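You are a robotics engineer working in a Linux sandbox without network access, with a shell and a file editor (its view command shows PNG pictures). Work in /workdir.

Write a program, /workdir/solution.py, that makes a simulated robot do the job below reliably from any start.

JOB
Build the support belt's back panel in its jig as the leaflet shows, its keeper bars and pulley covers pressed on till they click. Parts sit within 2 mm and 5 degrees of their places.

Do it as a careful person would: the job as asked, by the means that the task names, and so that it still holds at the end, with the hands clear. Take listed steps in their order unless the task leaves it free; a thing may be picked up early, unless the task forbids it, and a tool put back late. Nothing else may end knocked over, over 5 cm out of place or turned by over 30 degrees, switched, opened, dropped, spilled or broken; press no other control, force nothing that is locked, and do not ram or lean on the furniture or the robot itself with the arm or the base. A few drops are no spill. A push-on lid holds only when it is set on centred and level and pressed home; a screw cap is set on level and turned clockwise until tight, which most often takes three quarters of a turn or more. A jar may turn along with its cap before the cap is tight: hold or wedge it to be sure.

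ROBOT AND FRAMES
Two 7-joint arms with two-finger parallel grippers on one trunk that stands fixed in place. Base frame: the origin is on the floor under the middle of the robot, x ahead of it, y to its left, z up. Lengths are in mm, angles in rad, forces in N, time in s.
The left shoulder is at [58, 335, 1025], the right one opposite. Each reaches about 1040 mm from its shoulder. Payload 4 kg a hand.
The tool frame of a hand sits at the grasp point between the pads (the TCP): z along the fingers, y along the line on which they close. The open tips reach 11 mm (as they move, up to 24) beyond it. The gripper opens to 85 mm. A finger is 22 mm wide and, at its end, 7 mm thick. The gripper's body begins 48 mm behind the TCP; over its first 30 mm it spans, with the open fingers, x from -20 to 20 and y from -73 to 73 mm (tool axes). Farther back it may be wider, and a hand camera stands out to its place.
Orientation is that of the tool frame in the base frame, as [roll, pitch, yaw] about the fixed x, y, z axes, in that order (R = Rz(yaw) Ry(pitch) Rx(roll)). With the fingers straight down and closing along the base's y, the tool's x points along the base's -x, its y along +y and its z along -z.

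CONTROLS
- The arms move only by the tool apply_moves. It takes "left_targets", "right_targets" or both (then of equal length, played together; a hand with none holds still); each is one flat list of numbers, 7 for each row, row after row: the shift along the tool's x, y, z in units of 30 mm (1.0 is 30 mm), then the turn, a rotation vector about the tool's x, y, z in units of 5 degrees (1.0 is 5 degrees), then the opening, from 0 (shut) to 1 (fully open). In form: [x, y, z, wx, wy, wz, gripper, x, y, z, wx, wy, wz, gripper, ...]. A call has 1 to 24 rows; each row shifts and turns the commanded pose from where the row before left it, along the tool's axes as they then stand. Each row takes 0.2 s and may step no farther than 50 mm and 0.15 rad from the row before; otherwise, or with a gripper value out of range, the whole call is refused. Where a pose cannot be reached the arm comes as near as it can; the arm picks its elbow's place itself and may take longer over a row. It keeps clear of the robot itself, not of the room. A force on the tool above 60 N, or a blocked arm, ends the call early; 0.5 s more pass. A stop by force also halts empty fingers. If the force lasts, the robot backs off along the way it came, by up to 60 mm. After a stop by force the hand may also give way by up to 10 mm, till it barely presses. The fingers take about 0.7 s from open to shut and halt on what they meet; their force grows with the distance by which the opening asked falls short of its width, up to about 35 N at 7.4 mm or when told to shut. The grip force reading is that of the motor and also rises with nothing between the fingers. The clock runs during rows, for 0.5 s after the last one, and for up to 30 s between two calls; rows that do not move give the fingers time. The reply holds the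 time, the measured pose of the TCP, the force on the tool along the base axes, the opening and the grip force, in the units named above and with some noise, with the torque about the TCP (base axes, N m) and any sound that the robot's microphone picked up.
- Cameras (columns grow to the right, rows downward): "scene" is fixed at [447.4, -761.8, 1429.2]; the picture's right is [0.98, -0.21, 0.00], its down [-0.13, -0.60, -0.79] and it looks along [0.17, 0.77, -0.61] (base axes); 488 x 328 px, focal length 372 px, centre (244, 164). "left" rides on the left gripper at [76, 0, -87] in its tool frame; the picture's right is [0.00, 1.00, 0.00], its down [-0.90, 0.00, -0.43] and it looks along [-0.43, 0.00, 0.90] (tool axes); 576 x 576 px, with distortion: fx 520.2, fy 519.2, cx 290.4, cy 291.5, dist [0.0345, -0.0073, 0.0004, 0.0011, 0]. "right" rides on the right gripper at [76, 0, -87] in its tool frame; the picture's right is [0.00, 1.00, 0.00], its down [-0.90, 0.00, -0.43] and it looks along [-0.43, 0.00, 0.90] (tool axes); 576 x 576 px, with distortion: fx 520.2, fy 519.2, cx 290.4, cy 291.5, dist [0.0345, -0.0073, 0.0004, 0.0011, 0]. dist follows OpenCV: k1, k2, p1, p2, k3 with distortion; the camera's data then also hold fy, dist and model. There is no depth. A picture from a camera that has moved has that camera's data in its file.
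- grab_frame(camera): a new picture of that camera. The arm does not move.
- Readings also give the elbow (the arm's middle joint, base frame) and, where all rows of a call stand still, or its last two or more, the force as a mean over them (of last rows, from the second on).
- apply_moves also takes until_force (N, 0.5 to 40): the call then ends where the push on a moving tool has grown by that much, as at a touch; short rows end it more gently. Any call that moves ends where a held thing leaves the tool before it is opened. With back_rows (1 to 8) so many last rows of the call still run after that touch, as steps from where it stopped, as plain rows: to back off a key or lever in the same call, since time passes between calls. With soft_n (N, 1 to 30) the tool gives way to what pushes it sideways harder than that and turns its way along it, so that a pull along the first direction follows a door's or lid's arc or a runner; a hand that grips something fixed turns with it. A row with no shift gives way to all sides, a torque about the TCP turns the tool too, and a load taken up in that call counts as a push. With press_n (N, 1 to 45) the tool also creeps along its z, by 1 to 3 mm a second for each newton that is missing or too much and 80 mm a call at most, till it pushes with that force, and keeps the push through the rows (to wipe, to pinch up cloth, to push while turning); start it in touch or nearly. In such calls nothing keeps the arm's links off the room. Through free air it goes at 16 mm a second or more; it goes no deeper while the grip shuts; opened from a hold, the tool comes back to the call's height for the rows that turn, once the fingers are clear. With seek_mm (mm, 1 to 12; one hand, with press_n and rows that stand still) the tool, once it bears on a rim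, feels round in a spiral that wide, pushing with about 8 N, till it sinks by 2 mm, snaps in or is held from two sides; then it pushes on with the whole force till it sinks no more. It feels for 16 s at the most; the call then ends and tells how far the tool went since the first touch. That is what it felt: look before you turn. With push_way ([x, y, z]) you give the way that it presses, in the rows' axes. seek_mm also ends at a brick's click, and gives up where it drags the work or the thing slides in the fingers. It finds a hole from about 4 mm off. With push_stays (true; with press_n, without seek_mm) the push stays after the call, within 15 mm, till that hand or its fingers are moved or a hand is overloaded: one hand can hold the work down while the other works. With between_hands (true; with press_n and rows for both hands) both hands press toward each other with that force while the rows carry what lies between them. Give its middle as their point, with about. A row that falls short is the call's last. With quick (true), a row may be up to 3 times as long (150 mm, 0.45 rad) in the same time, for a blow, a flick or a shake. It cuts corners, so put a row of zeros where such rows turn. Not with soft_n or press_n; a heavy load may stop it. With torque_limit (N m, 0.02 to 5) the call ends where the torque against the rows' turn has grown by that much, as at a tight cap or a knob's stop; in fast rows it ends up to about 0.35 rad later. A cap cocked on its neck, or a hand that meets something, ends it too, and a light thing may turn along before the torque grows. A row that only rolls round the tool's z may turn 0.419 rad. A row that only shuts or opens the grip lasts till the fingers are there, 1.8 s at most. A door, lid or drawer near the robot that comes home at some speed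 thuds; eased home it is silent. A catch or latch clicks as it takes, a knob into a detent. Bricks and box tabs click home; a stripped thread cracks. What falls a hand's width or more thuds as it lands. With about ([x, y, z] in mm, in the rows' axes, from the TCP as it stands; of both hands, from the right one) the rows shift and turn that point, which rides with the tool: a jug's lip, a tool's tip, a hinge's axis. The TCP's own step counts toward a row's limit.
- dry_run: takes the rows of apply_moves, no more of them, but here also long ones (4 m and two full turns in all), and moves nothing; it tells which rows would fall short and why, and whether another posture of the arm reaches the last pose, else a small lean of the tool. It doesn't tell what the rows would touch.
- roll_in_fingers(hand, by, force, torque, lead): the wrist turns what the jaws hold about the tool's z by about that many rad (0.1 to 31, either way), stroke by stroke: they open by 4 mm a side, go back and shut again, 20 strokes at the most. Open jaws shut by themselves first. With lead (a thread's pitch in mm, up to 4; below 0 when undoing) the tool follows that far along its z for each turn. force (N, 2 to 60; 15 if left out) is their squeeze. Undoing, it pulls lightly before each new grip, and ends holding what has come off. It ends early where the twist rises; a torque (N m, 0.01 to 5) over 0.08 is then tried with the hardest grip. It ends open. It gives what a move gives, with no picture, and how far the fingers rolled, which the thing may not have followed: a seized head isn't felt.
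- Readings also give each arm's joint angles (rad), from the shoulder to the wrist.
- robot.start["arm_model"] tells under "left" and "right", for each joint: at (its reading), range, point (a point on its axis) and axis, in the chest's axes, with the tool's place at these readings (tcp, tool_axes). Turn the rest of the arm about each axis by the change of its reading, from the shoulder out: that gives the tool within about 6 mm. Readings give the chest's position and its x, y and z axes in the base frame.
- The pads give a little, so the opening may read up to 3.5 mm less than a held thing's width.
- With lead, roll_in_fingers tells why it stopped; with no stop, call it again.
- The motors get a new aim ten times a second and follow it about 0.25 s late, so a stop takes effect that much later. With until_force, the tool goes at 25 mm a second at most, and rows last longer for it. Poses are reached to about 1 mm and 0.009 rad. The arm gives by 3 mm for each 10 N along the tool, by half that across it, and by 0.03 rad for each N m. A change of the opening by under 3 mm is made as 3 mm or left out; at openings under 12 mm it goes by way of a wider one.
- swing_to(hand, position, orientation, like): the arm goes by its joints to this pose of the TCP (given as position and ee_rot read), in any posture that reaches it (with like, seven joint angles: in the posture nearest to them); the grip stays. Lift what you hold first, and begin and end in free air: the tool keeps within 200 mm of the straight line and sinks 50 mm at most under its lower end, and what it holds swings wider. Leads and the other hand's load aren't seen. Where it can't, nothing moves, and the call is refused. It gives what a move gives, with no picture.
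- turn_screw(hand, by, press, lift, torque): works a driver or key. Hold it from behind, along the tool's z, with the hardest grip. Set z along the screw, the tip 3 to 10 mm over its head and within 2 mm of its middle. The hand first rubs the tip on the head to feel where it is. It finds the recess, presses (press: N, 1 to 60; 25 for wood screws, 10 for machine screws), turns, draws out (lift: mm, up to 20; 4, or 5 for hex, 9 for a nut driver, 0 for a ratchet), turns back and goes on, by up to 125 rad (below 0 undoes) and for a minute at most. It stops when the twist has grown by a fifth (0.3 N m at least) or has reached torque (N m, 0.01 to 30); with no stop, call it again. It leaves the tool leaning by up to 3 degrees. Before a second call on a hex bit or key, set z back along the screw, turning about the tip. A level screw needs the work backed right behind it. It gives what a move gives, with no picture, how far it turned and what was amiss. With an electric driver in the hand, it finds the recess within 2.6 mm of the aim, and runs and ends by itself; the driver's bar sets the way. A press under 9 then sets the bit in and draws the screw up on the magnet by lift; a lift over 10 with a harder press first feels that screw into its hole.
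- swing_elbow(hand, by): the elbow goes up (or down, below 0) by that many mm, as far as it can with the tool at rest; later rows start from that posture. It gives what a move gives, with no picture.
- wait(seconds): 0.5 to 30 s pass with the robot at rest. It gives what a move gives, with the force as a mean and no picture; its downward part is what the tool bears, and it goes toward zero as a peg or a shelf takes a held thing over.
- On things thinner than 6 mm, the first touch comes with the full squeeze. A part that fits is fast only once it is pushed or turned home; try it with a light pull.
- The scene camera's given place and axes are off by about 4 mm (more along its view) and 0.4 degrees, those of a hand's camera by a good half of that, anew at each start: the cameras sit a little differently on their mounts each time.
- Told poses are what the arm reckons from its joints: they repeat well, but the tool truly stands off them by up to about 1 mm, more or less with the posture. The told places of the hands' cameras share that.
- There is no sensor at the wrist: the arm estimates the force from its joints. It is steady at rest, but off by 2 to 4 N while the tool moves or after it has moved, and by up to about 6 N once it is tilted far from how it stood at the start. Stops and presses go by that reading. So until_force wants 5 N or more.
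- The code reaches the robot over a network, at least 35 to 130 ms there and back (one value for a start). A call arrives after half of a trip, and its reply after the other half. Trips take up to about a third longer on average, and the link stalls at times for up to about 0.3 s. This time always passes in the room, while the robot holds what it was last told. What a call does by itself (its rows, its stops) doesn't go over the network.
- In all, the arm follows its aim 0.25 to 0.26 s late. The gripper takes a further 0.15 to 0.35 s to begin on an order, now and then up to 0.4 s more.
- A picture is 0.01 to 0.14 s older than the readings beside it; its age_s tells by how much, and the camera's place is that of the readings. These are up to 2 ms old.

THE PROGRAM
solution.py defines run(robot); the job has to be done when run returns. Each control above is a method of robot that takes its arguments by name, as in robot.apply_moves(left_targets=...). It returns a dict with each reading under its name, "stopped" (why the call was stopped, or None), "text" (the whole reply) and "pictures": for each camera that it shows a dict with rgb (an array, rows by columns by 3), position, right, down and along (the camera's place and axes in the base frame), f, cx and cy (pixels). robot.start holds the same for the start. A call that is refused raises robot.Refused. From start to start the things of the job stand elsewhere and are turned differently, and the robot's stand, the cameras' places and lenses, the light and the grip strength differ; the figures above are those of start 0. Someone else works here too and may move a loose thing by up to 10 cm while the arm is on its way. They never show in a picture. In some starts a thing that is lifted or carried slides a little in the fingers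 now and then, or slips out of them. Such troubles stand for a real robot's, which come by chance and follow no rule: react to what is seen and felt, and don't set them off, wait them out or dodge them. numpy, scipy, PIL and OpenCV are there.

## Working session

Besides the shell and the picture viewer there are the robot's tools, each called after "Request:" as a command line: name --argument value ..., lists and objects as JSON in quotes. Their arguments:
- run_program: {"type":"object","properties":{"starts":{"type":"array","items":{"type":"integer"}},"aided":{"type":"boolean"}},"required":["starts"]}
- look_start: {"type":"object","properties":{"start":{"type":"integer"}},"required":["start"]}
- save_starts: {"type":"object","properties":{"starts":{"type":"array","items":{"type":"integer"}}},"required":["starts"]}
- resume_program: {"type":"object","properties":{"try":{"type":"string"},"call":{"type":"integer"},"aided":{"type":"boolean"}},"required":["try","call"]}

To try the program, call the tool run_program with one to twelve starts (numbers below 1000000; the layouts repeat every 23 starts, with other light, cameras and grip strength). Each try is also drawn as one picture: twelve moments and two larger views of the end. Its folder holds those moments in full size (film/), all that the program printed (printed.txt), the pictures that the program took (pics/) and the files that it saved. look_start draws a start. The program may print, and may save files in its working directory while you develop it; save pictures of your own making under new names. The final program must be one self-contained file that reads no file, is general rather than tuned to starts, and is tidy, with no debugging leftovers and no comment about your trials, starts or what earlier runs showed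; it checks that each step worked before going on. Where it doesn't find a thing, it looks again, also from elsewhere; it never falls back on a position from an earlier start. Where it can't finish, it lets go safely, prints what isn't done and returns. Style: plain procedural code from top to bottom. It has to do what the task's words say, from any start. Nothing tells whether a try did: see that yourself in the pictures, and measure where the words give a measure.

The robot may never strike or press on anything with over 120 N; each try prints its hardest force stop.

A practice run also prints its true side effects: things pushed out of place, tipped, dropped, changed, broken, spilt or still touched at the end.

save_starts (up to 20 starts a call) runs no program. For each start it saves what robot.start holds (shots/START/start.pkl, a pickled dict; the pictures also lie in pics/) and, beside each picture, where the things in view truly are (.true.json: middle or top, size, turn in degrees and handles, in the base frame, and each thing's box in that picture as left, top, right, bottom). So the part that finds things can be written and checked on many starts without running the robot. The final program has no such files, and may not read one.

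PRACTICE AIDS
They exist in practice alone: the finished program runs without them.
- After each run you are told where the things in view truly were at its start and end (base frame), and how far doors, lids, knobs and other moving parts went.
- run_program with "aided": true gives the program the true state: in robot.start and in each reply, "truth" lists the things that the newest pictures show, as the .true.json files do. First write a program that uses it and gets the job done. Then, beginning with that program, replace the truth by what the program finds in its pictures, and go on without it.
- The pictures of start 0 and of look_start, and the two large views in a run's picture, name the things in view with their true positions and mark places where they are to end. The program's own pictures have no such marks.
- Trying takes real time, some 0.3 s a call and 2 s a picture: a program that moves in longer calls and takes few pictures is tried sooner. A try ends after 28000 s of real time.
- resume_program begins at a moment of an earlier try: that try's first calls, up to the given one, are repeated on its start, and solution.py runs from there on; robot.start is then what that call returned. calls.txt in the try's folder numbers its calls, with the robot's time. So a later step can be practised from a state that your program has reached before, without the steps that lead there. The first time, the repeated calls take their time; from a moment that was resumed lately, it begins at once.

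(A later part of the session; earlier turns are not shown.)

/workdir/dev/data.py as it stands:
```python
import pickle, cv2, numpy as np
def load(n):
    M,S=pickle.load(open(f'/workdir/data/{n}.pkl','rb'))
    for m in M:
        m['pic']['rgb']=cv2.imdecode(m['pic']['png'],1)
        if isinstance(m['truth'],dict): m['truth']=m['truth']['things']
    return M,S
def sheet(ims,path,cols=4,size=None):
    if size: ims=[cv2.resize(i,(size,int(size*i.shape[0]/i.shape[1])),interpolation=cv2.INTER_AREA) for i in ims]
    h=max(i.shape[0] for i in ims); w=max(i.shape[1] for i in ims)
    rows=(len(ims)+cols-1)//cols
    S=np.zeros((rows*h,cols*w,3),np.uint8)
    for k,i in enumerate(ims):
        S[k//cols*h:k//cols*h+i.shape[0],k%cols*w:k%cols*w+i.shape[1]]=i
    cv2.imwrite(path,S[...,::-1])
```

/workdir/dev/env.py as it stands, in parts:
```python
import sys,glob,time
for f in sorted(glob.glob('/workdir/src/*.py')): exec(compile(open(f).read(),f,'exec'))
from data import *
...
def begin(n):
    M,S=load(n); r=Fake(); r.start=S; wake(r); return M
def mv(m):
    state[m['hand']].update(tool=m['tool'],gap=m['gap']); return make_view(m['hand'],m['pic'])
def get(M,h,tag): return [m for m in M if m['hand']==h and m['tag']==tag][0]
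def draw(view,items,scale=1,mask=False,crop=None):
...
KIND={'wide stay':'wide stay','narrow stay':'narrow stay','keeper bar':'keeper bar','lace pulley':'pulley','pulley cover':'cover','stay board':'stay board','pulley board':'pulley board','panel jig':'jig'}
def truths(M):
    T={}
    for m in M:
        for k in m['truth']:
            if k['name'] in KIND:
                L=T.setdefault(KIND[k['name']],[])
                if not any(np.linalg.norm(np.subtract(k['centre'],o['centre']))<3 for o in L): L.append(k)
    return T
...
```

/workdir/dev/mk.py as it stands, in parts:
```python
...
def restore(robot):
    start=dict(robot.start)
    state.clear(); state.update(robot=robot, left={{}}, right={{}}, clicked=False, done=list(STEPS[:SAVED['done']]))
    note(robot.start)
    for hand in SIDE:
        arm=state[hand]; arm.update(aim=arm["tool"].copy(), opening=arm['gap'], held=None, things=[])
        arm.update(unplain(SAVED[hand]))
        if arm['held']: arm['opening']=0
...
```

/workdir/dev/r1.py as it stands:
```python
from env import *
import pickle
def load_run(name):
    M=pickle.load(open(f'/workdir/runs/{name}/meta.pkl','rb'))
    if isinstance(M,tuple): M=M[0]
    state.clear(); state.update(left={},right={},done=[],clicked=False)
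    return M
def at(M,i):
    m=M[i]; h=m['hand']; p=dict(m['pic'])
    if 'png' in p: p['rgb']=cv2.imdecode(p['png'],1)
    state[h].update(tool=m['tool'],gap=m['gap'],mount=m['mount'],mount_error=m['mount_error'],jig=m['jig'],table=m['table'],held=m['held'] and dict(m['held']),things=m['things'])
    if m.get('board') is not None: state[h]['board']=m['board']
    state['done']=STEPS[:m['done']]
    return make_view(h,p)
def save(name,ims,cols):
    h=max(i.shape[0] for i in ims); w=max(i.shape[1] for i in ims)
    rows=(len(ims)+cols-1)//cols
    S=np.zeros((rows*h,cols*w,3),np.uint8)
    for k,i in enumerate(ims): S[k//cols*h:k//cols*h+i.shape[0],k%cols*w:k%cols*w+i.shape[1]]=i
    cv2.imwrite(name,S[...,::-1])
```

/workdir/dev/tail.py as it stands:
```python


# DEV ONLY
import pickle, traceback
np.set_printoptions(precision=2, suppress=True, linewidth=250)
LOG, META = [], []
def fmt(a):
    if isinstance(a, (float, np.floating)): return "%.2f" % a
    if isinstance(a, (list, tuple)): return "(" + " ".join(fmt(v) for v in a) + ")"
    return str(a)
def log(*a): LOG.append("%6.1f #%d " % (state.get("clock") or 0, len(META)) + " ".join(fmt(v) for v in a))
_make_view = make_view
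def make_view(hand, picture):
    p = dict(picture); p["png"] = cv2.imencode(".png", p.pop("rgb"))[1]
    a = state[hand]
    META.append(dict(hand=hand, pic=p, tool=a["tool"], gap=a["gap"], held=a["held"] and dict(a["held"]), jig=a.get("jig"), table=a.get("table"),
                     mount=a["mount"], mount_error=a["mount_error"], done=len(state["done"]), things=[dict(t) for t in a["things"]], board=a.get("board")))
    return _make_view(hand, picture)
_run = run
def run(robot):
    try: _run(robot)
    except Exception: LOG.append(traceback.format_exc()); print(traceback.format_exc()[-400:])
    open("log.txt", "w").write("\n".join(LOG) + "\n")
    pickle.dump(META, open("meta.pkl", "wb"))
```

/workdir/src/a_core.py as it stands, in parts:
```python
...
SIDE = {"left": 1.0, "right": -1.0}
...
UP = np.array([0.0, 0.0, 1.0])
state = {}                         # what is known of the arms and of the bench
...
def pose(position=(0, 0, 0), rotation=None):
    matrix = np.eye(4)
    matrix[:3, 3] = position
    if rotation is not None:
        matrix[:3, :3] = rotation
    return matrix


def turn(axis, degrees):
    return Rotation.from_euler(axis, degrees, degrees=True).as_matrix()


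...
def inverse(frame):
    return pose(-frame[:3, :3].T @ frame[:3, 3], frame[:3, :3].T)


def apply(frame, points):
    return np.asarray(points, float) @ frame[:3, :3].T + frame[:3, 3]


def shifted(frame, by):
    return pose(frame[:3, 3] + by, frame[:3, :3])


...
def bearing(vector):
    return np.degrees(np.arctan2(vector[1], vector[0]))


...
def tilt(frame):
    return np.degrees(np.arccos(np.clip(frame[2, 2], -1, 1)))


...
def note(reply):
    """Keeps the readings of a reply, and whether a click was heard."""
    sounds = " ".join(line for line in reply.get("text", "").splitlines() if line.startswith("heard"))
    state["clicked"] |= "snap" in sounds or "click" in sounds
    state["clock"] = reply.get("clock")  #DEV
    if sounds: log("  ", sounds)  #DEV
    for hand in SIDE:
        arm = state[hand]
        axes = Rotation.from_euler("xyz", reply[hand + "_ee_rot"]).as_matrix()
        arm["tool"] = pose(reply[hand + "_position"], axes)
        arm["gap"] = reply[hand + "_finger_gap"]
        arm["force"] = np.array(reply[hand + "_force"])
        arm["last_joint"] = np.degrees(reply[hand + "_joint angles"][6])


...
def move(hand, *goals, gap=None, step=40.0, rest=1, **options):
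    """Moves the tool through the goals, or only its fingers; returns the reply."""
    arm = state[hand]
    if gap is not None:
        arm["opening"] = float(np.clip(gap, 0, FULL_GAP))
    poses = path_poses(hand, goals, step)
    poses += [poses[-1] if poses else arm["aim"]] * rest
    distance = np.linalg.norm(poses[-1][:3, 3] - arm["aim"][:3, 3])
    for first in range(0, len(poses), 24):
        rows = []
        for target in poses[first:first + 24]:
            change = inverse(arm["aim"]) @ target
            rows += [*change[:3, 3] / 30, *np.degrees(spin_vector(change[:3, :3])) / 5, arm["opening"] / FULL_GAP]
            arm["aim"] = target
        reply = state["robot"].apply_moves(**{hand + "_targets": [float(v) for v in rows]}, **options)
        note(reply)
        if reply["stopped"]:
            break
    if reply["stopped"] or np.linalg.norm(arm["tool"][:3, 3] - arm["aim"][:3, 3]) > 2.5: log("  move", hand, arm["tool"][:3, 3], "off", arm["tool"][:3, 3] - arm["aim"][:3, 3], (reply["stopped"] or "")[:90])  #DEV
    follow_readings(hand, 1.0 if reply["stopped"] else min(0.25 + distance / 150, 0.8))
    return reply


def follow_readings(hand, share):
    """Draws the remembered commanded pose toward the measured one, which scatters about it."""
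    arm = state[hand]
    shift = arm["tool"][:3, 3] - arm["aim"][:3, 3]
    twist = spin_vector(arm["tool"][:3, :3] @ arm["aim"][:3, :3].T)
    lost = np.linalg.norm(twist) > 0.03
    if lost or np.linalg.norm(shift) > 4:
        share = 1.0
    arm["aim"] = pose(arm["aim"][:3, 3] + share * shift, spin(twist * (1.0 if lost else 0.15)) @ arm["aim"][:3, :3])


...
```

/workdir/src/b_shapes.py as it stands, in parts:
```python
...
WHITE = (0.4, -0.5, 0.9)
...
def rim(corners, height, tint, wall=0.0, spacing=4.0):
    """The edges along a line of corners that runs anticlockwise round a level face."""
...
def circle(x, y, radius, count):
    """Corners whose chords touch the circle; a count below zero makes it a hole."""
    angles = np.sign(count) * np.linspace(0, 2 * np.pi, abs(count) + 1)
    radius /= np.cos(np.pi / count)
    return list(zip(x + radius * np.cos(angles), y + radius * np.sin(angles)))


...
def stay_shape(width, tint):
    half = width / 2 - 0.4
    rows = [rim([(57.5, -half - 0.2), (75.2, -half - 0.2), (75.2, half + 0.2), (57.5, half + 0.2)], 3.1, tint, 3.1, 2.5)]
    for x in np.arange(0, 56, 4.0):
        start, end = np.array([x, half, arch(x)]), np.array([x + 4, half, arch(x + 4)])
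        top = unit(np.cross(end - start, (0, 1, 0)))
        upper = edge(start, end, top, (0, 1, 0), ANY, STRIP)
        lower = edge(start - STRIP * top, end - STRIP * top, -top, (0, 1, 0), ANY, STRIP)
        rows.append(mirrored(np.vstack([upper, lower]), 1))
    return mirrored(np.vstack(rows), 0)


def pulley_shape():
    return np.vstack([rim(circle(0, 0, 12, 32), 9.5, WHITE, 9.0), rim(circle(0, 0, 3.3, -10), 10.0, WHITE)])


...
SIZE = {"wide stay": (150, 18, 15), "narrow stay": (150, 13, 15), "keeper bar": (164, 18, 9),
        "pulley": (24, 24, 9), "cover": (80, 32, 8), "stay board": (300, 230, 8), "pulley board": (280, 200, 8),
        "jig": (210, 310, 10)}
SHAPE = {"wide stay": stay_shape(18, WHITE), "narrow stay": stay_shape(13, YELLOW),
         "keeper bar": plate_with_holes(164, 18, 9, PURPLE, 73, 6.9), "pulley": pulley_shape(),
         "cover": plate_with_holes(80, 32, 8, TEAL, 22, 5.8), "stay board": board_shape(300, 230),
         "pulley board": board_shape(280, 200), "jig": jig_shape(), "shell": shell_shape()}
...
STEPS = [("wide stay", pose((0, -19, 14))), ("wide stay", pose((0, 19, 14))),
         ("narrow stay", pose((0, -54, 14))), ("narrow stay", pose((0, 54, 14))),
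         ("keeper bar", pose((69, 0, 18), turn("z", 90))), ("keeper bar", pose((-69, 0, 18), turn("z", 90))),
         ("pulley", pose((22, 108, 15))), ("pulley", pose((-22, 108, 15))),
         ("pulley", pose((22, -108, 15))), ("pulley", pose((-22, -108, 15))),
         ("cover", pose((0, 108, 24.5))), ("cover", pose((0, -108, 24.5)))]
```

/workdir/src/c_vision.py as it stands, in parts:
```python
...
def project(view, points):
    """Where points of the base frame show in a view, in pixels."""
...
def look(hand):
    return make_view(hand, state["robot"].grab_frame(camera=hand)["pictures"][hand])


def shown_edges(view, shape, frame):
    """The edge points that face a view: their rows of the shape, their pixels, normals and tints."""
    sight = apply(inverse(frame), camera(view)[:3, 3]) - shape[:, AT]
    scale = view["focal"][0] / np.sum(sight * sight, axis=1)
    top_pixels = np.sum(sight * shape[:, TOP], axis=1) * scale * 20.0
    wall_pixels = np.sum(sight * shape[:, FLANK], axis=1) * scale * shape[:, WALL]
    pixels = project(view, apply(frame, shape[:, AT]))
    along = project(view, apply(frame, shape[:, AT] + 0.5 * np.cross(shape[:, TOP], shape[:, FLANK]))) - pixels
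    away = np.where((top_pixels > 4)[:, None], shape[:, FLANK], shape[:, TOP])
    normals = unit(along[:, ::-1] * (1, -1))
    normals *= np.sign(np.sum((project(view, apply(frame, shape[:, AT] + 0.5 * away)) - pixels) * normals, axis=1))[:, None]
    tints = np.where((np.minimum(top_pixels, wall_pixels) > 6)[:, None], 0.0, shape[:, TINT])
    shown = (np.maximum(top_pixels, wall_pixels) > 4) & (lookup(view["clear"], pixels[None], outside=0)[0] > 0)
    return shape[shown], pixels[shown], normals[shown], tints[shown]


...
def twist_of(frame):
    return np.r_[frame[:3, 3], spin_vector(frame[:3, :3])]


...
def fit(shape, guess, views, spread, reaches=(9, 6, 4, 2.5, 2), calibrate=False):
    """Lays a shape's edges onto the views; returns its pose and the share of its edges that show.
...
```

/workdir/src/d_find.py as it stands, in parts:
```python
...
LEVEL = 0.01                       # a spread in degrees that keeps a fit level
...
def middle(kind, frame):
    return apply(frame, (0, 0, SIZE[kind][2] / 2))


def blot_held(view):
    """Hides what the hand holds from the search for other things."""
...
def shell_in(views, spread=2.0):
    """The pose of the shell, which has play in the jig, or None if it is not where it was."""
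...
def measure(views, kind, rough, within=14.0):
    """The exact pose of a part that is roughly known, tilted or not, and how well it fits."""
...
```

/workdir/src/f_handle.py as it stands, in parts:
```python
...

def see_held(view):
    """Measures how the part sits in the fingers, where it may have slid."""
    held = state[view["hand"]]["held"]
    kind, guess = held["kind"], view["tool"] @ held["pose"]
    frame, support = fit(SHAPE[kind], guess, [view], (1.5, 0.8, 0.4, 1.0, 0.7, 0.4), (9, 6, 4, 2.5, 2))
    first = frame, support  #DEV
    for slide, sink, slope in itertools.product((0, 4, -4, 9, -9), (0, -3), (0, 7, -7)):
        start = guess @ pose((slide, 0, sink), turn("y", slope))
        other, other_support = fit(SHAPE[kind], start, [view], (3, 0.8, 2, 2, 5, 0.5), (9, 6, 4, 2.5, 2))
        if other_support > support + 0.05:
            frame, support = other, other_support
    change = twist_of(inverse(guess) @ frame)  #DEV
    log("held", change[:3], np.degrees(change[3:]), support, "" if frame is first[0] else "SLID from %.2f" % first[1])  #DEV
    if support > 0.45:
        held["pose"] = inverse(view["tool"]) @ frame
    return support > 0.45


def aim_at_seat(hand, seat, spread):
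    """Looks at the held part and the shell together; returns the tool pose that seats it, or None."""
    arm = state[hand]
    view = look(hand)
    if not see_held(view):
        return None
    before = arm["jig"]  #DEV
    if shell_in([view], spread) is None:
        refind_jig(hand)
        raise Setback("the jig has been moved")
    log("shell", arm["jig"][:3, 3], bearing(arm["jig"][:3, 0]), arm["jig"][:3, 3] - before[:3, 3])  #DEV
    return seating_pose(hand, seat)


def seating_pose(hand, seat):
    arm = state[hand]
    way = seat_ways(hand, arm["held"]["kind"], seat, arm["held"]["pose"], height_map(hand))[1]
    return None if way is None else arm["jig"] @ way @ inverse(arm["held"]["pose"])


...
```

View /tmp/a.png

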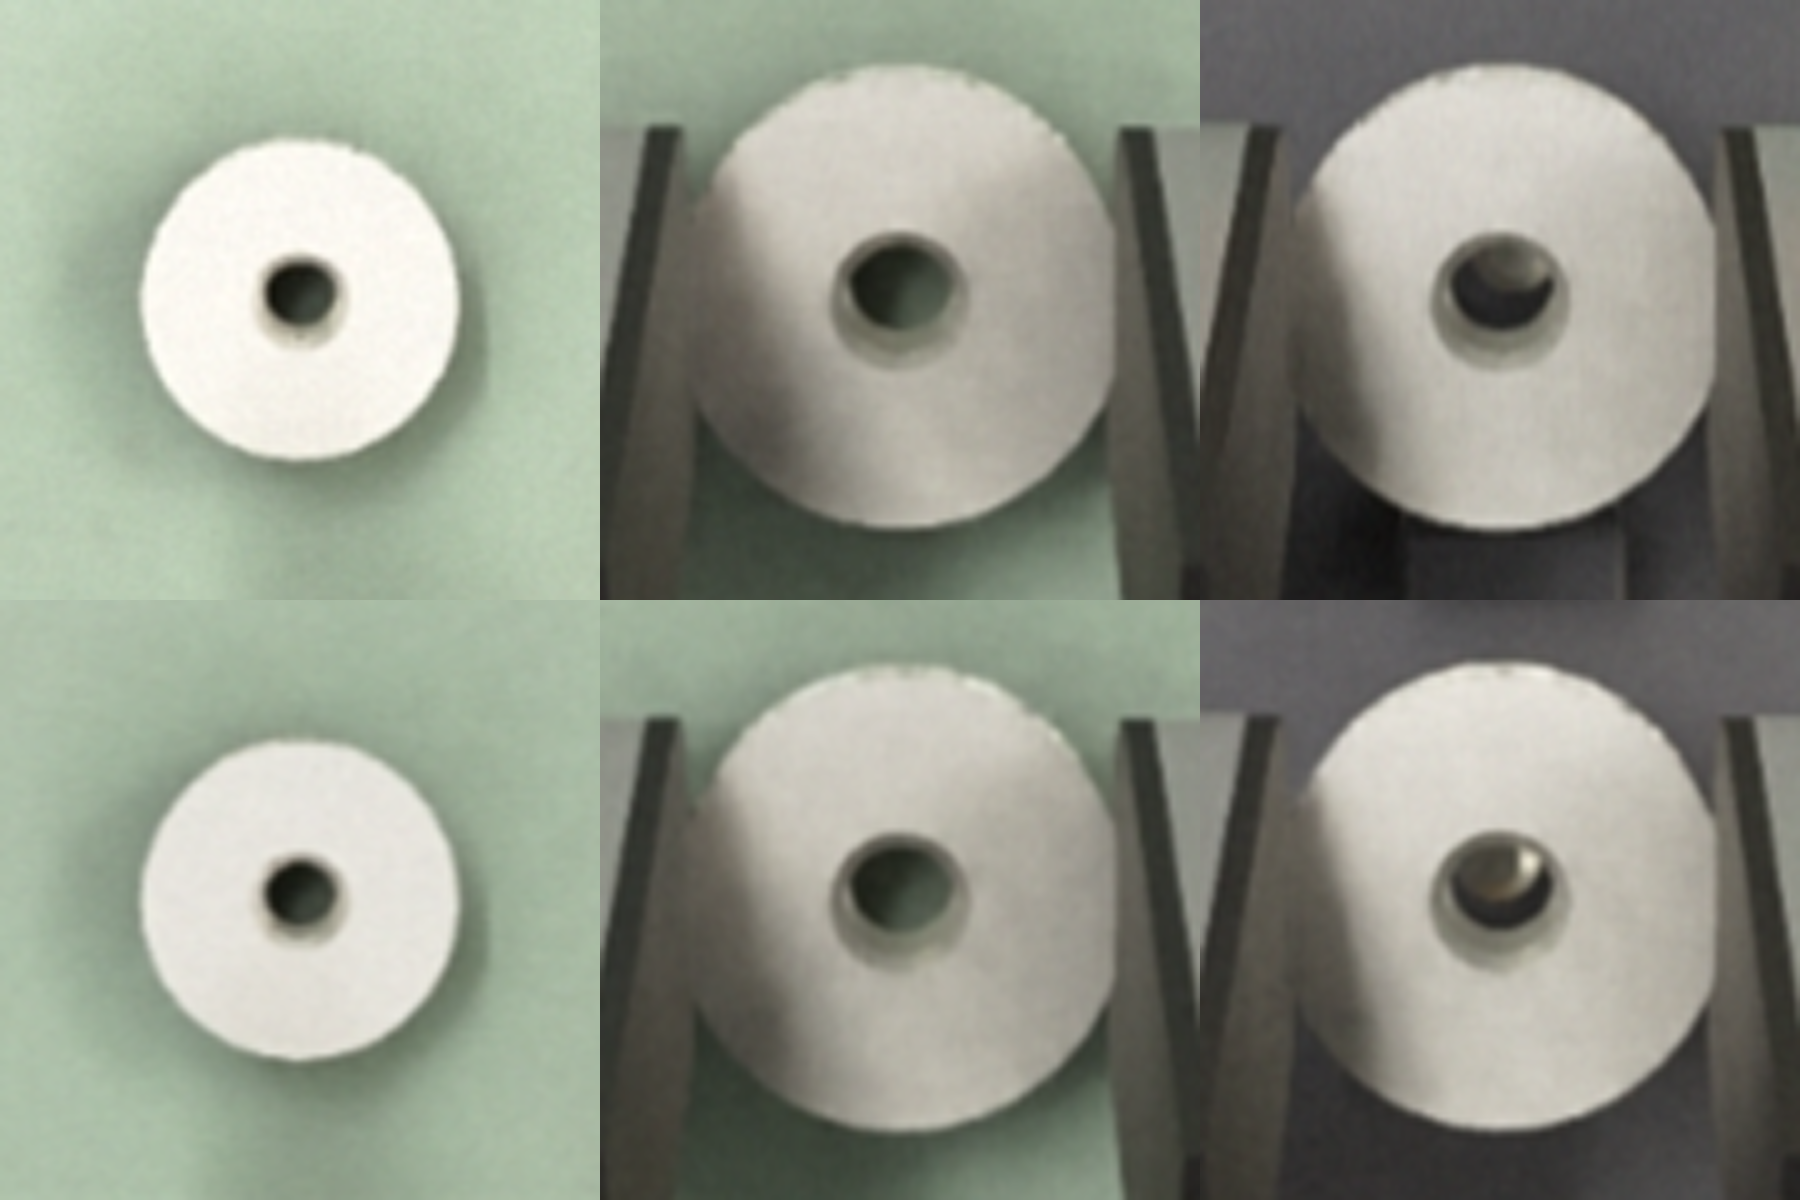

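```bash
cd /workdir && cat dev/t8.py; cat dev/t3.py | head -40; python - <<'EOF'
import pickle
M,S=pickle.load(open('/workdir/data/46.pkl','rb'))
print([(m['hand'][0],m['tag']) for m in M])
EOF
```

```text
from env import *
CAL=pickle.load(open('cal.pkl','rb'))
import env
QUEUE=[]
env.move=lambda *a,**k:None
env.look=lambda h:mv(QUEUE.pop(0))
for n in [int(a) for a in sys.argv[1:]] or range(46,69):
    M=begin(n)
    for h in SIDE:
        arm=state[h]; arm['mount_error'],J,_=CAL[n,h]; arm['jig']=upright(J); arm['table']=J[2,3]; off=J[:3,3]-[*truths(M)['jig'][0]['centre'][:2],740]
        tgt=J[:3,3]+(-30,SIDE[h]*305,8); things=[]; t0=time.process_time()
        for i in (1,0):
            QUEUE[:]=[get(M,h,f'survey{i}')]; things+=survey(h,tgt)
        ts=(time.process_time()-t0)/2
        al=sorted(things,key=lambda t:-t['score']); things=[]
        for t in al:
            if not any(overlap(t,o) for o in things): things.append(t)
        t=get(M,h,'survey1')['truth']; used=set(); out=[]
        for i,k in enumerate(t):
            ms=[m for m in M if m['hand']==h and m['tag'].startswith(f'close {i} ')]
            if not ms: continue
            kind=KIND[k['name']]; c=[x for x in things if x['kind']==kind and np.linalg.norm(middle(kind,x['pose'])[:2]-k['centre'][:2])<12]
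            if not c: print(n,'MISSED',k); continue
            part=c[0]; used.add(id(part)); QUEUE[:]=ms; t0=time.process_time()
            arm["things"]=things; ok=inspect(h,part); d=middle(kind,part['pose'])-off-k['centre']; t1=time.process_time()
            if not ok or np.linalg.norm(d)>2.5 or abs(tilt(part['pose'])-k['tilt'])>5: print(n,'BAD',kind,ok,d,'%.0f'%tilt(part['pose']),k['tilt'])
            out.append((part,k))
        for x in things:
            if id(x) not in used: print(n,'EXTRA',x['kind'],x['pose'][:3,3],'%.2f tilt %.0f'%(x['score'],tilt(x['pose'])))
        if 'board' not in arm: print(n,'NO BOARD')
        things=[p for p,k in out]
        for part,k in out:
            kind=part['kind']; idx=[i for i,s in enumerate(STEPS) if s[0]==kind][0]; state['done']=STEPS[:idx]
            rest=[x for x in things if KINDS[h].index(x['kind'])>=KINDS[h].index(kind)]
            t0=time.process_time(); arm["things"]=rest; p=plan_grip(h,part,STEPS[idx][1]); dt=time.process_time()-t0
            if p is None: print(n,'NO GRIP',kind,k['centre'],k['tilt'],'%.1fs'%dt); continue
            G=inverse(part['pose'])@p['tool']; msg=''
            if not p['direct']:
                arm['held']=dict(kind=kind,pose=inverse(G),width=p['width']); arm['tool']=p['tool']; t0=time.process_time()
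                arm["things"]=[x for x in rest if x is not part]
                try: R=plan_rest(h)@inverse(G); msg='rest %s tilt %.0f %.1fs'%(R[:3,3],tilt(R),time.process_time()-t0)
                except Setback as e: msg=str(e)
                arm['held']=None
            if p['cost']>3.5: print(n,kind,k['centre'],k['tilt'],'cost %.1f'%p['cost'],p['direct'],'gap',p['gap'],'at',G[:3,3],'z',G[:3,2],'%.1fs'%dt,msg)
        state['done']=[]
print(ts)
from env import *
from t2 import offsets_by_row, report
CAL=pickle.load(open('cal.pkl','rb'))
def tpose(kind,k):
    yaw=k['yaw']+(0 if kind in('keeper bar',) else 90); c=np.array(k['centre'],float)
    return pose((c[0],c[1],k['foot_top_z'][0]),turn('z',yaw))
if __name__=='__main__':
  import collections
  rows=collections.defaultdict(list); err=collections.defaultdict(list)
  for n in range(46,69):
    M=begin(n)
    for h in SIDE:
        state[h]['mount_error'],J,_=CAL[n,h]; off=J[:3,3]-[*truths(M)['jig'][0]['centre'][:2],740]
        t=get(M,h,'survey1')['truth']
        for i,k in enumerate(t):
            ms=[m for m in M if m['hand']==h and m['tag'].startswith(f'close {i} ')]
            if not ms or k['tilt']>0: continue
            k2=min((o for o in ms[0]['truth'] if o['name']==k['name']),key=lambda o:np.linalg.norm(np.subtract(o['centre'],k['centre'])))
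            if np.linalg.norm(np.subtract(k2['centre'],k['centre']))>2: print('moved',n,k,k2); continue
            kind=KIND[k['name']]; V=[mv(m) for m in ms]; G=shifted(tpose(kind,k),off)
            F,s=fit(SHAPE[kind],G,V,(5,5,5,15,15,5))
            d=twist_of(inverse(G)@F); err[kind].append([*d[:3],*np.degrees(d[3:]),s])
            F,s=fit(SHAPE[kind],G,V,(5,5,.01,.01,.01,5))
            for v in V: rows[kind]+=offsets_by_row(v,SHAPE[kind],F)
  for kind,e in err.items():
    e=np.array(e); print(kind,len(e),'mean',e.mean(0),'std',e.std(0),'max',abs(e[:,:6]).max(0),'min s %.2f'%e[:,6].min())
    def key(r):
        p=abs(r[AT]); 
        if 'stay' in kind: return (int(r[5]>0),int(p[0]//8*8) if p[0]<57 else 60,int(abs(r[6])>.9))
        if r[WALL]==0: return (9,9)
        return (int(r[5]>0),int(abs(r[6])>.9) if kind!='pulley' else 0)
    report(rows[kind],SHAPE[kind],key)
[('l', 'first'), ('l', 'jig0'), ('l', 'jig1'), ('l', 'jig2'), ('l', 'jig3'), ('l', 'jig4'), ('l', 'survey0'), ('l', 'survey1'), ('l', 'close 0 1'), ('l', 'close 0 -1'), ('l', 'close 1 1'), ('l', 'close 1 -1'), ('l', 'close 2 1'), ('l', 'close 2 -1'), ('l', 'close 3 1'), ('l', 'close 3 -1'), ('l', 'close 8 1'), ('l', 'close 8 -1'), ('l', 'close 10 1'), ('l', 'close 10 -1'), ('r', 'first'), ('r', 'jig0'), ('r', 'jig1'), ('r', 'jig2'), ('r', 'jig3'), ('r', 'jig4'), ('r', 'survey0'), ('r', 'survey1'), ('r', 'close 4 1'), ('r', 'close 4 -1'), ('r', 'close 5 1'), ('r', 'close 5 -1'), ('r', 'close 6 1'), ('r', 'close 6 -1'), ('r', 'close 7 1'), ('r', 'close 7 -1'), ('r', 'close 9 1'), ('r', 'close 9 -1'), ('r', 'close 11 1'), ('r', 'close 11 -1')]
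```

```bash
cd /workdir/dev && cat > t9.py <<'EOF'
# accuracy of measure() on all close views + in-hand biases
from r1 import *
import collections
CAL=pickle.load(open('cal.pkl','rb'))
err=collections.defaultdict(list)
for n in range(46,69):
    M=begin(n)
    for h in SIDE:
        state[h]['mount_error'],J,_=CAL[n,h]; off=J[:3,3]-[*truths(M)['jig'][0]['centre'][:2],740]; state[h]['table']=J[2,3]
        t=get(M,h,'survey1')['truth']
        for i,k in enumerate(t):
            ms=[m for m in M if m['hand']==h and m['tag'].startswith(f'close {i} ')]
            if not ms: continue
            kind=KIND[k['name']]; V=[mv(m) for m in ms]
            yaw=k['yaw']+(0 if kind in('keeper bar',) else 90)
            G=shifted(pose((*k['centre'][:2],748),turn('z',yaw)),off+(1,1,0))
            if k['tilt']>60: continue
            F,s=measure(V,kind,G)
            d=(middle(kind,F)-off-k['centre'])@G[:3,:3]
            if k['tilt']==0 and np.linalg.norm(d)<3: err[kind].append([*d,tilt(F),s])
            else: print(n,kind,'d',d,'tilt %.0f/%d'%(tilt(F),k['tilt']),'s %.2f'%s)
for kind,e in err.items():
    e=np.array(e); print(kind,len(e),'mean',e.mean(0),'std',e.std(0),'max',abs(e[:,:4]).max(0),'min s %.2f'%e[:,4].min())
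M=load_run('011_start0'); err=collections.defaultdict(list)
for i in [i for i in range(1,len(M)) if M[i]['held'] and not M[i-1]['held']]:
    v=at(M,i); held=state[v['hand']]['held']; kind=held['kind']; g=v['tool']@held['pose']
    f,s=fit(SHAPE[kind],g,[v],(2,0.8,0.05,0.05,0.05,0.4)); f2,s2=fit(SHAPE[kind],f,[v],(3,0.8,3,1,5,0.4)); c2=twist_of(inverse(f)@f2)
    err[kind].append([s,s2,c2[0],c2[2],np.degrees(c2[4])])
for kind,e in err.items(): print('held',kind,'s tight, s loose, x z pitch',np.mean(e,0),np.std(e,0))
EOF
time python t9.py > /tmp/base.txt; cat /tmp/base.txt
```

```text
46 pulley d [-0.46  0.03  0.9 ] tilt 41/41 s 0.77
47 keeper bar d [-0.57 -0.06 -0.1 ] tilt 17/16 s 0.83
47 pulley d [-0.28 -0.09  1.43] tilt 38/38 s 0.75
48 pulley d [-0.22 -0.23  1.55] tilt 21/21 s 0.90
48 pulley d [ 0.36 -0.79  1.19] tilt 41/41 s 0.79
49 keeper bar d [-0.41 -0.3   0.1 ] tilt 13/12 s 0.90
49 pulley d [-0.42 -0.61  1.4 ] tilt 33/33 s 0.73
52 pulley d [-0.56 -0.25  0.67] tilt 33/33 s 0.81
53 pulley d [-0.75 -0.73  0.46] tilt 39/39 s 0.77
54 keeper bar d [ 0.54  0.82 -0.5 ] tilt 41/38 s 0.82
54 cover d [ 0.93 -0.98 -0.38] tilt 24/22 s 0.80
59 wide stay d [ 0.28 -0.73 -0.46] tilt 13/14 s 0.88
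59 keeper bar d [-0.17 -0.17  0.39] tilt 6/7 s 0.91
60 pulley d [-1.15  0.96  2.78] tilt 1/0 s 0.86
60 pulley d [1.11 1.32 2.46] tilt 37/37 s 0.74
62 pulley d [1.23 0.15 0.28] tilt 22/24 s 0.73
65 cover d [0.13 0.6  0.54] tilt 13/13 s 0.90
66 keeper bar d [0.64 0.15 0.52] tilt 8/9 s 0.82
67 keeper bar d [-0.02 -0.66  0.74] tilt 32/33 s 0.76
67 cover d [-0.38  0.04 -0.27] tilt 10/10 s 0.90
wide stay 44 mean [0.   0.25 0.12 0.52 0.84] std [0.52 0.51 0.24 0.26 0.02] max [1.1  1.27 0.65 1.03] min s 0.80
narrow stay 46 mean [0.1  0.14 0.6  0.27 0.81] std [0.41 0.47 0.19 0.17 0.02] max [1.25 1.28 0.99 0.77] min s 0.74
keeper bar 40 mean [-0.11 -0.13  0.91  0.57  0.9 ] std [0.43 0.47 0.21 0.44 0.02] max [1.05 1.19 1.42 2.29] min s 0.84
pulley 82 mean [-0.02 -0.1   1.46  0.71  0.88] std [0.37 0.49 0.38 0.38 0.03] max [0.9  1.17 2.39 2.04] min s 0.76
cover 43 mean [-0.08  0.06  0.39  0.4   0.89] std [0.44 0.47 0.2  0.2  0.03] max [1.1  1.12 0.83 0.98] min s 0.82
held wide stay s tight, s loose, x z pitch [ 0.81  0.9  -1.08  0.36 -2.59] [0.01 0.02 0.08 0.13 0.15]
held narrow stay s tight, s loose, x z pitch [ 0.77  0.89 -1.22 -0.06 -3.86] [0.03 0.02 0.21 0.15 0.44]
held keeper bar s tight, s loose, x z pitch [ 0.9   0.9  -0.14 -0.1  -0.37] [0.01 0.01 0.15 0.4  0.15]
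held pulley s tight, s loose, x z pitch [ 0.53  0.74 -0.52  3.56 -3.98] [0.05 0.03 0.22 0.78 0.53]
real	0m41.482s
user	0m41.264s
sys	0m0.372s
```

```bash
cd /workdir && python - <<'EOF'
import re
p='src/b_shapes.py'; s=open(p).read()
s=s.replace("""    half = width / 2 - 0.4
    rows = [rim([(57.5, -half - 0.2), (75.2, -half - 0.2), (75.2, half + 0.2), (57.5, half + 0.2)], 3.1, tint, 3.1, 2.5)]""",
"""    half, tip = width / 2 - 0.4, width / 2 + 0.05
    rows = [rim([(57.5, -tip), (75.2, -tip), (75.2, tip), (57.5, tip)], 3.1, tint, 3.1, 2.5)]""")
s=s.replace("rim(circle(0, 0, 12, 32), 9.5, WHITE, 9.0), rim(circle(0, 0, 3.3, -10), 10.0, WHITE)","rim(circle(0, 0, 12.1, 32), 9.0, WHITE, 9.0), rim(circle(0, 0, 3.2, -10), 9.0, WHITE)")
open(p,'w').write(s)
EOF
cd dev; python t9.py > /tmp/v1.txt &
mkdir -p /tmp/v2/src; cp /workdir/src/*.py /tmp/v2/src/; cp /workdir/dev/{env,r1,t9,data}.py /workdir/dev/cal.pkl /tmp/v2/; sed -i 's#/workdir/src#/tmp/v2/src#' /tmp/v2/env.py
python - <<'EOF'
p='/tmp/v2/src/c_vision.py'; s=open(p).read()
s=s.replace("shown = (np.maximum(top_pixels, wall_pixels) > 4) &","shown = (np.maximum(top_pixels, wall_pixels) > 2) & (abs(np.minimum(top_pixels, wall_pixels) - 4) > 2) &")
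s=s.replace("(top_pixels > 4)[:, None]","(top_pixels > 2)[:, None]")
open(p,'w').write(s)
EOF
cd /tmp/v2 && python t9.py > /tmp/v2.txt; wait; cat /tmp/v1.txt; echo; cat /tmp/v2.txt
```

```text
46 pulley d [-0.77  0.15  0.52] tilt 41/41 s 0.77
47 keeper bar d [-0.57 -0.06 -0.1 ] tilt 17/16 s 0.83
47 pulley d [ 0.02 -0.17  0.86] tilt 38/38 s 0.76
48 pulley d [-0.37 -0.18  1.11] tilt 22/21 s 0.86
48 pulley d [ 0.69 -0.73  0.64] tilt 41/41 s 0.80
49 keeper bar d [-0.41 -0.3   0.1 ] tilt 13/12 s 0.90
49 pulley d [-0.17 -0.61  0.84] tilt 33/33 s 0.75
52 pulley d [-0.83 -0.34  0.1 ] tilt 33/33 s 0.82
53 pulley d [-0.44 -0.79 -0.12] tilt 39/39 s 0.78
54 keeper bar d [ 0.54  0.82 -0.5 ] tilt 41/38 s 0.82
54 cover d [ 0.93 -0.98 -0.38] tilt 24/22 s 0.80
59 wide stay d [ 0.17 -0.7  -0.56] tilt 13/14 s 0.92
59 keeper bar d [-0.17 -0.17  0.39] tilt 6/7 s 0.91
60 pulley d [0.99 1.61 1.87] tilt 38/37 s 0.76
62 pulley d [ 1.3   0.33 -0.15] tilt 23/24 s 0.73
65 cover d [0.13 0.6  0.54] tilt 13/13 s 0.90
66 keeper bar d [0.64 0.15 0.52] tilt 8/9 s 0.82
67 keeper bar d [-0.02 -0.66  0.74] tilt 32/33 s 0.76
67 cover d [-0.38  0.04 -0.27] tilt 10/10 s 0.90
wide stay 44 mean [0.07 0.27 0.03 0.3  0.83] std [0.51 0.51 0.23 0.22 0.02] max [1.11 1.29 0.55 0.88] min s 0.77
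narrow stay 46 mean [0.04 0.15 0.52 0.27 0.86] std [0.42 0.47 0.2  0.14 0.02] max [1.28 1.31 0.91 0.68] min s 0.80
keeper bar 40 mean [-0.11 -0.13  0.91  0.57  0.9 ] std [0.43 0.47 0.21 0.44 0.02] max [1.05 1.19 1.42 2.29] min s 0.84
pulley 83 mean [-0.03 -0.08  0.91  0.81  0.86] std [0.4  0.49 0.45 0.45 0.02] max [1.18 1.17 2.42 2.  ] min s 0.78
cover 43 mean [-0.08  0.06  0.39  0.4   0.89] std [0.44 0.47 0.2  0.2  0.03] max [1.1  1.12 0.83 0.98] min s 0.82
held wide stay s tight, s loose, x z pitch [ 0.93  0.94 -0.21 -0.2  -0.71] [0.01 0.01 0.07 0.11 0.16]
held narrow stay s tight, s loose, x z pitch [ 0.93  0.94 -0.31  0.02 -0.86] [0.01 0.01 0.16 0.22 0.32]
held keeper bar s tight, s loose, x z pitch [ 0.9   0.9  -0.14 -0.1  -0.37] [0.01 0.01 0.15 0.4  0.15]
held pulley s tight, s loose, x z pitch [ 0.5   0.77 -0.34  3.09 -3.88] [0.03 0.04 0.29 0.81 0.35]

46 pulley d [-0.79  0.12  0.5 ] tilt 41/41 s 0.77
47 keeper bar d [-0.53 -0.5  -0.59] tilt 7/16 s 0.82
47 pulley d [ 0.02 -0.18  0.55] tilt 38/38 s 0.77
48 pulley d [-0.39 -0.17  1.06] tilt 22/21 s 0.83
48 pulley d [ 0.69 -0.74  0.62] tilt 41/41 s 0.81
49 keeper bar d [-0.37 -0.12  0.1 ] tilt 8/12 s 0.91
49 pulley d [-0.15 -0.6   0.63] tilt 33/33 s 0.78
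52 pulley d [-0.83 -0.35 -0.01] tilt 33/33 s 0.82
53 pulley d [-0.43 -0.8  -0.22] tilt 39/39 s 0.80
54 keeper bar d [ 0.53  0.82 -0.48] tilt 41/38 s 0.82
54 cover d [ 0.78 -1.12 -0.84] tilt 24/22 s 0.82
59 wide stay d [ 0.19 -0.72 -0.55] tilt 13/14 s 0.90
59 keeper bar d [-0.2  -0.06  0.28] tilt 6/7 s 0.81
60 pulley d [0.98 1.61 1.81] tilt 37/37 s 0.76
62 pulley d [ 1.29  0.36 -0.38] tilt 22/24 s 0.80
65 cover d [0.13 0.61 0.55] tilt 13/13 s 0.90
66 keeper bar d [0.65 0.19 0.51] tilt 7/9 s 0.82
67 keeper bar d [-0.02 -0.66  0.74] tilt 32/33 s 0.76
67 cover d [-0.38  0.04 -0.33] tilt 10/10 s 0.80
wide stay 44 mean [0.07 0.27 0.03 0.3  0.83] std [0.51 0.51 0.23 0.22 0.02] max [1.11 1.29 0.55 0.88] min s 0.77
narrow stay 46 mean [0.04 0.15 0.52 0.27 0.86] std [0.42 0.47 0.2  0.14 0.02] max [1.28 1.31 0.91 0.68] min s 0.80
keeper bar 40 mean [-0.11 -0.08  0.69  5.41  0.79] std [0.42 0.61 0.23 3.57 0.04] max [ 1.03  1.37  1.09 10.59] min s 0.71
pulley 83 mean [-0.03 -0.08  0.77  1.4   0.83] std [0.4  0.5  0.45 0.89 0.02] max [1.09 1.12 2.29 5.63] min s 0.76
cover 43 mean [-0.08  0.06  0.18  0.74  0.79] std [0.44 0.48 0.21 0.49 0.04] max [1.08 1.16 0.57 1.96] min s 0.68
held wide stay s tight, s loose, x z pitch [ 0.93  0.94 -0.21 -0.2  -0.71] [0.01 0.01 0.07 0.11 0.16]
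held narrow stay s tight, s loose, x z pitch [ 0.93  0.94 -0.31  0.02 -0.86] [0.01 0.01 0.16 0.22 0.32]
held keeper bar s tight, s loose, x z pitch [ 0.9   0.9  -0.14 -0.1  -0.37] [0.01 0.01 0.15 0.4  0.15]
held pulley s tight, s loose, x z pitch [ 0.66  0.74 -0.21  1.63 -1.94] [0.03 0.04 0.18 1.41 2.11]
```

```bash
cd /workdir && python - <<'EOF'
p='src/f_handle.py'; s=open(p).read()
a=s.index("def see_held(view):"); b=s.index("def aim_at_seat")
s=s[:a]+'''def see_held(view):
    """Measures how the part sits in the fingers; tells whether it shows.

    One view tells height and slope only roughly, so these are changed only where the part has plainly slid.
    """
    held = state[view["hand"]]["held"]
    kind, guess = held["kind"], view["tool"] @ held["pose"]
    starts = [guess @ pose((slide, 0, sink), turn("y", slope))
              for slide, sink, slope in itertools.product((0, 4, -4, 9, -9), (0, -3), (0, 7, -7))]
    frame, support = max((fit(SHAPE[kind], start, [view], (3, 0.8, 2, 2, 5, 0.5)) for start in starts), key=lambda entry: entry[1])
    change = inverse(guess) @ frame
    slid = kind != "pulley" and (abs(change[2, 3]) > 2 or abs(change[2, 0]) * SIZE[kind][0] > 8)
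    if not slid:
        frame = fit(SHAPE[kind], guess @ pose((*change[:2, 3], 0)), [view], (2, 0.8, 0.05, LEVEL, LEVEL, 0.4), (4, 3, 2))[0]
    log("held", twist_of(inverse(guess) @ frame)[:3], np.degrees(twist_of(inverse(guess) @ frame)[3:]), support, "loose z %.1f pitch %.1f" % (change[2, 3], -np.degrees(change[2, 0])), "SLID" * bool(slid))  #DEV
    if support > 0.5:
        held["pose"] = inverse(view["tool"]) @ frame
    return support > 0.5


'''+s[b:]
s=s.replace('''    arm = state[hand]
    return move(hand, shifted(arm["aim"], UP * max(arm["table"] + to - arm["aim"][2, 3], 0)), step=15)
''','''    arm = state[hand]
    for _ in range(3):
        if arm["tool"][2, 3] < arm["table"] + to - 3:
            move(hand, shifted(arm["aim"], UP * (arm["table"] + to - arm["aim"][2, 3])), step=15)
''')
open(p,'w').write(s)
p='src/a_core.py'; s=open(p).read()
s=s.replace('''    distance = np.linalg.norm(poses[-1][:3, 3] - arm["aim"][:3, 3])
''','''    start = arm["aim"]
''')
s=s.replace('''    follow_readings(hand, 1.0 if reply["stopped"] else min(0.25 + distance / 150, 0.8))
''','''    if reply["stopped"]:
        arm["aim"] = nearest_on_path([start] + poses, arm["tool"][:3, 3])
    follow_readings(hand, min(0.25 + np.linalg.norm(arm["aim"][:3, 3] - start[:3, 3]) / 150, 0.8))
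''')
s=s.replace('''def follow_readings(hand, share):''','''def nearest_on_path(poses, point):
    """Where the commanded pose lies after a stop: on the path, as far along as the tool came."""
    between = [shifted(start, (end - start)[:3, 3] * share) for start, end in zip(poses, poses[1:]) for share in np.linspace(0, 1, 21)]
    return min(between, key=lambda frame: np.linalg.norm(frame[:3, 3] - point))


def follow_readings(hand, share):''')
open(p,'w').write(s)
EOF
cat > dev/x1.py <<'EOF'
def run(robot):
    restore(robot); hand='left'; arm=state[hand]
    aim_at_seat(hand,STEPS[0][1],2.5)
    for k in range(26):
        seat=STEPS[k%2][1]
        aside=np.zeros(3) if k<14 else 1.3*turn('z',67*k)[:,0]
        tool=seating_pose(hand,seat)
        move(hand,shifted(tool,7*UP),step=6)
        tool=aim_at_seat(hand,seat,1.0)
        r=move(hand,shifted(tool,aside+5.5*UP),shifted(tool,aside-0.5*UP),step=1.5,until_force=6)
        log('RESULT',k,aside[:2],'down',arm['tool'][:3,3]-tool[:3,3],arm['force'])
        v=look(hand)
        if arm['tool'][2,3]-tool[2,3]>1.2:
            top=arm['tool'][2,3]-tool[2,3]
            ring=[shifted(tool,aside+(0.6+1.2*s)*turn('z',720*s)[:,0]+(top-0.3-1.2*s)*UP) for s in np.linspace(0,1,21)]
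            move(hand,*ring,rest=0,step=2)
            log('   ring',arm['tool'][:3,3]-tool[:3,3],arm['force'])
            r=move(hand,shifted(tool,aside+(top-1.5)*UP),shifted(tool,aside-0.5*UP),step=1.5,until_force=5)
            log('   RUBBED',arm['tool'][:3,3]-tool[:3,3],arm['force'])
            look(hand)
        move(hand,shifted(arm['aim'],(tool[2,3]+8-arm['aim'][2,3])*UP),step=3)
EOF
python dev/mk.py 011_start0 16 dev/x1.py
```

```text
call ['55', '92.7', 's', 'grab_frame']
```

Request:
resume_program --try "011_start0" --call 54

```text
start 0: the program ran to its end; ended at 191 s after 67 calls; force stops 0; side effects: panel wide b is still touched; picture: runs/013_start0/film.png
truly, at the start (base frame, mm): wide stay middle [621.0, 396.0, 755.0], turned -86.0 degrees; wide stay middle [615.0, 310.0, 755.0], turned -87.0 degrees; narrow stay middle [612.0, 364.0, 755.0], turned -87.0 degrees; narrow stay middle [618.0, 258.0, 755.0], turned -87.0 degrees; lace pulley middle [763.0, -177.0, 751.0], turned -161.0 degrees; lace pulley middle [577.0, -254.0, 752.0], turned -136.0 degrees; lace pulley middle [595.0, -308.0, 752.0], turned -139.0 degrees; lace pulley middle [574.0, -183.0, 752.0], turned 64.0 degrees; keeper bar middle [733.0, 345.0, 752.0], turned -87.0 degrees; pulley cover middle [674.0, -248.0, 752.0], turned -79.0 degrees; keeper bar middle [811.0, 409.0, 752.0], turned 109.0 degrees; pulley cover middle [743.0, -334.0, 752.0], turned 145.0 degrees; stay board middle [668.0, 341.0, 744.0], turned -87.0 degrees; pulley board middle [690.0, -280.0, 744.0], turned -90.0 degrees
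truly, at the end (base frame, mm): wide stay middle [621.0, 396.0, 755.0], turned -86.0 degrees; wide stay middle [718.0, -4.0, 765.0], turned 58.0 degrees; narrow stay middle [612.0, 364.0, 755.0], turned -87.0 degrees; narrow stay middle [618.0, 258.0, 755.0], turned -87.0 degrees; lace pulley middle [763.0, -177.0, 751.0], turned -161.0 degrees; lace pulley middle [577.0, -254.0, 752.0], turned -136.0 degrees; lace pulley middle [595.0, -308.0, 752.0], turned -139.0 degrees; pulley cover middle [674.0, -248.0, 752.0], turned -79.0 degrees; keeper bar middle [811.0, 409.0, 752.0], turned 109.0 degrees; pulley cover middle [743.0, -334.0, 752.0], turned 145.0 degrees; back shell middle [720.0, -4.0, 760.0], turned -89.0 degrees; panel jig middle [720.0, -5.0, 748.0], turned -89.0 degrees; leaflet middle [964.0, 12.0, 873.0], turned -90.0 degrees; pulley board middle [690.0, -280.0, 744.0], turned -90.0 degrees; stay board middle [668.0, 341.0, 744.0], turned -87.0 degrees
3, in run
    try: _run(robot)
         ~~~~^^^^^^^
  File "solution.py", line 1331, in run
    r=move(hand,shifted(tool,aside+5.5*UP),shifted(tool,aside-0.5*UP),step=1.5,until_force=6)
                ~~~~~~~^^^^^^^^^^^^^^^^^^^
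  File "solution.py", line 65, in shifted
    return pose(frame[:3, 3] + by, frame[:3, :3])
                ~~~~~^^^^^^^
TypeError: 'NoneType' object is not subscriptable
```

```bash
cd /workdir && grep -v " move " $(ls -d runs/* | tail -1)/log.txt | cut -c8-200
```

```text
#1 held [-0.22 -0.7   0.  ] [-0.   -0.    0.14] 0.92 loose z -0.1 pitch -0.7 
#1 shell [720.97   6.5  739.44] -0.07 [ 0.87  0.92 -0.35]
#2 held [ 0. -0.  0.] [-0.   -0.    0.01] 0.97 loose z -0.2 pitch -0.8 
#2 shell [720.09   5.97 739.56] -0.15 [-0.88 -0.52  0.12]
#2 RESULT 0 [0. 0.] down [ 0.51 -0.59  4.59] [0.4 0.5 5.6]
#3    ring [ 2.01 -1.39  4.69] [-1.2  0.5  7.1]
#3    RUBBED [1.01 0.41 4.79] [ 1.6 -0.8  0.4]
#5 held [-0.04  0.01  0.  ] [-0.   -0.   -0.02] 0.97 loose z -0.5 pitch -0.9 
#5 shell [720.11   5.54 740.12] -0.18 [ 0.03 -0.44  0.56]
#5 RESULT 1 [0. 0.] down [0.15 0.13 4.24] [-1.1 -0.6  5.5]
#6    ring [ 2.05 -0.77  4.04] [-2.3 -0.4  8.3]
#6    RUBBED [ 2.05 -0.87  4.14] [ 0.2 -1.   0.8]
#8 held [-0.22  0.01  0.  ] [ 0.   -0.    0.02] 0.97 loose z -0.4 pitch -0.8 
#8 shell [720.75   5.5  739.54] -0.05 [ 0.64 -0.04 -0.57]
#8 RESULT 2 [0. 0.] down [ 0.85 -0.1   4.71] [ 0.4 -1.1  0.7]
#9    ring [ 2.75 -0.5   3.21] [ 0.1 -0.5 -0.4]
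#9    RUBBED [ 1.05 -0.4   2.31] [0.4 0.5 3.7]
#11 held [0.72 0.01 0.  ] [ 0.   -0.   -0.05] 0.97 loose z -0.1 pitch -1.2 
#11 shell [720.04   6.3  740.31] -0.39 [-0.71  0.8   0.77]
#11 RESULT 3 [0. 0.] down [0.35 0.07 4.06] [0.8 0.  0.5]
#12    ring [ 1.25 -1.23  1.86] [-1.1 -1.5  1.7]
#12    RUBBED [ 1.05 -0.93  0.06] [ 1.9 -3.1  2.5]
#14 held [-0.38 -0.02  0.  ] [ 0.   -0.    0.39] 0.98 loose z -0.2 pitch -1.0 
#14 shell [721.16   6.86 739.24] -0.11 [ 1.11  0.56 -1.07]
#14 RESULT 4 [0. 0.] down [0.96 0.78 5.1 ] [ 0.4 -0.1  0.1]
#15    ring [ 0.46 -0.92  4.8 ] [-3.2  0.2  5.7]
#15    RUBBED [-0.24 -0.72  4.7 ] [0.6 0.7 2.1]
#17 held [-0.25  0.02  0.  ] [ 0.   -0.   -0.19] 0.97 loose z 0.1 pitch -0.4 
#17 shell [721.32   6.2  739.72] -0.08 [ 0.16 -0.66  0.48]
#17 RESULT 5 [0. 0.] down [0.53 0.12 4.53] [ 0.5 -0.2  1.2]
#18    ring [ 0.23 -1.08  2.63] [-3.6 -1.6  0.5]
#18    RUBBED [ 0.13 -0.78  0.53] [-0.9 -3.2  1.5]
#20 held [-0.68  0.   -0.  ] [-0.    0.   -0.58] 0.97 loose z 0.0 pitch 1.1 
#20 shell [721.16   6.24 739.63] -0.08 [-0.15  0.04 -0.09]
#20 RESULT 6 [0. 0.] down [0.55 0.06 4.41] [1.8 0.1 2.1]
#21    ring [ 2.15 -0.84  3.11] [ 1.1 -2.1  1.5]
#21    RUBBED [ 1.45 -0.74  2.31] [ 1.9 -2.5  3.9]
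#23 held [ 1.11 -0.64 -0.  ] [ 0.   -0.    0.26] 0.95 loose z -0.3 pitch -1.9 
#23 shell [719.95   6.43 739.79] -0.34 [-1.21  0.19  0.16]
#23 RESULT 7 [0. 0.] down [ 0.88 -0.19  2.37] [-0.6  0.2  4.1]
#24    ring [ 1.38 -0.89  2.57] [-2.   0.   4.8]
#24    RUBBED [ 1.38 -0.89  2.47] [-0.7 -0.3  6.7]
#26 held [ 5.23 -1.73 -3.17] [ 0.43  6.26 -0.53] 0.28 loose z -3.2 pitch 6.3 SLID
ck (most recent call last):
"solution.py", line 1363, in run
: _run(robot)
  ~~~~^^^^^^^
"solution.py", line 1331, in run
ove(hand,shifted(tool,aside+5.5*UP),shifted(tool,aside-0.5*UP),step=1.5,until_force=6)
         ~~~~~~~^^^^^^^^^^^^^^^^^^^
"solution.py", line 65, in shifted
urn pose(frame[:3, 3] + by, frame[:3, :3])
         ~~~~~^^^^^^^
or: 'NoneType' object is not subscriptable
```

```bash
cd /workdir && cat > dev/r8.py <<'EOF'
from r1 import *
M=load_run('013_start0')
ims=[]
for i in (1,2,4,5,12,13):
    v=at(M,i); before=state['left']['jig']
    see_held(v); J=shell_in([v],1.0); held=state['left']['held']
    print(i,J[:3,3],'stay in shell',(inverse(J)@v['tool']@held['pose'])[:3,3],bearing((inverse(J)@v['tool']@held['pose'])[:3,0]))
    im=draw(blot_held(v),[(SHAPE['shell'],J)],scale=3)
    for p in shown_edges(v,SHAPE['wide stay'],v['tool']@held['pose'])[1]: cv2.circle(im,tuple(np.round(((p+.5)*3-.5)*8).astype(int)),8,(0,160,0),-1,cv2.LINE_AA,3)
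    c=project(v,apply(v['tool']@held['pose'],(66,0,3)))*3
    ims.append(cv2.getRectSubPix(im,(1000,420),tuple(map(float,c))))
save('/tmp/a.png',ims,2)
EOF
cd dev && python r8.py
```

```text
1 [720.09   5.97 739.56] stay in shell [  2.39 -16.39  21.23] -0.03121743943187556
2 [720.12   5.55 740.14] stay in shell [  0.82 -17.16  18.23] -0.14762156046225577
4 [720.11   5.54 740.12] stay in shell [-1.03 21.7  20.99] -0.10291129313782234
5 [720.55   5.65 739.61] stay in shell [ 0.31 20.63 18.74] -0.10234199771833519
12 [721.2    6.37 739.08] stay in shell [-0.06 19.6  15.25] 0.02255964600098911
13 [721.16   6.86 739.24] stay in shell [ -0.04 -17.85  21.45] 0.11126765619741835
```

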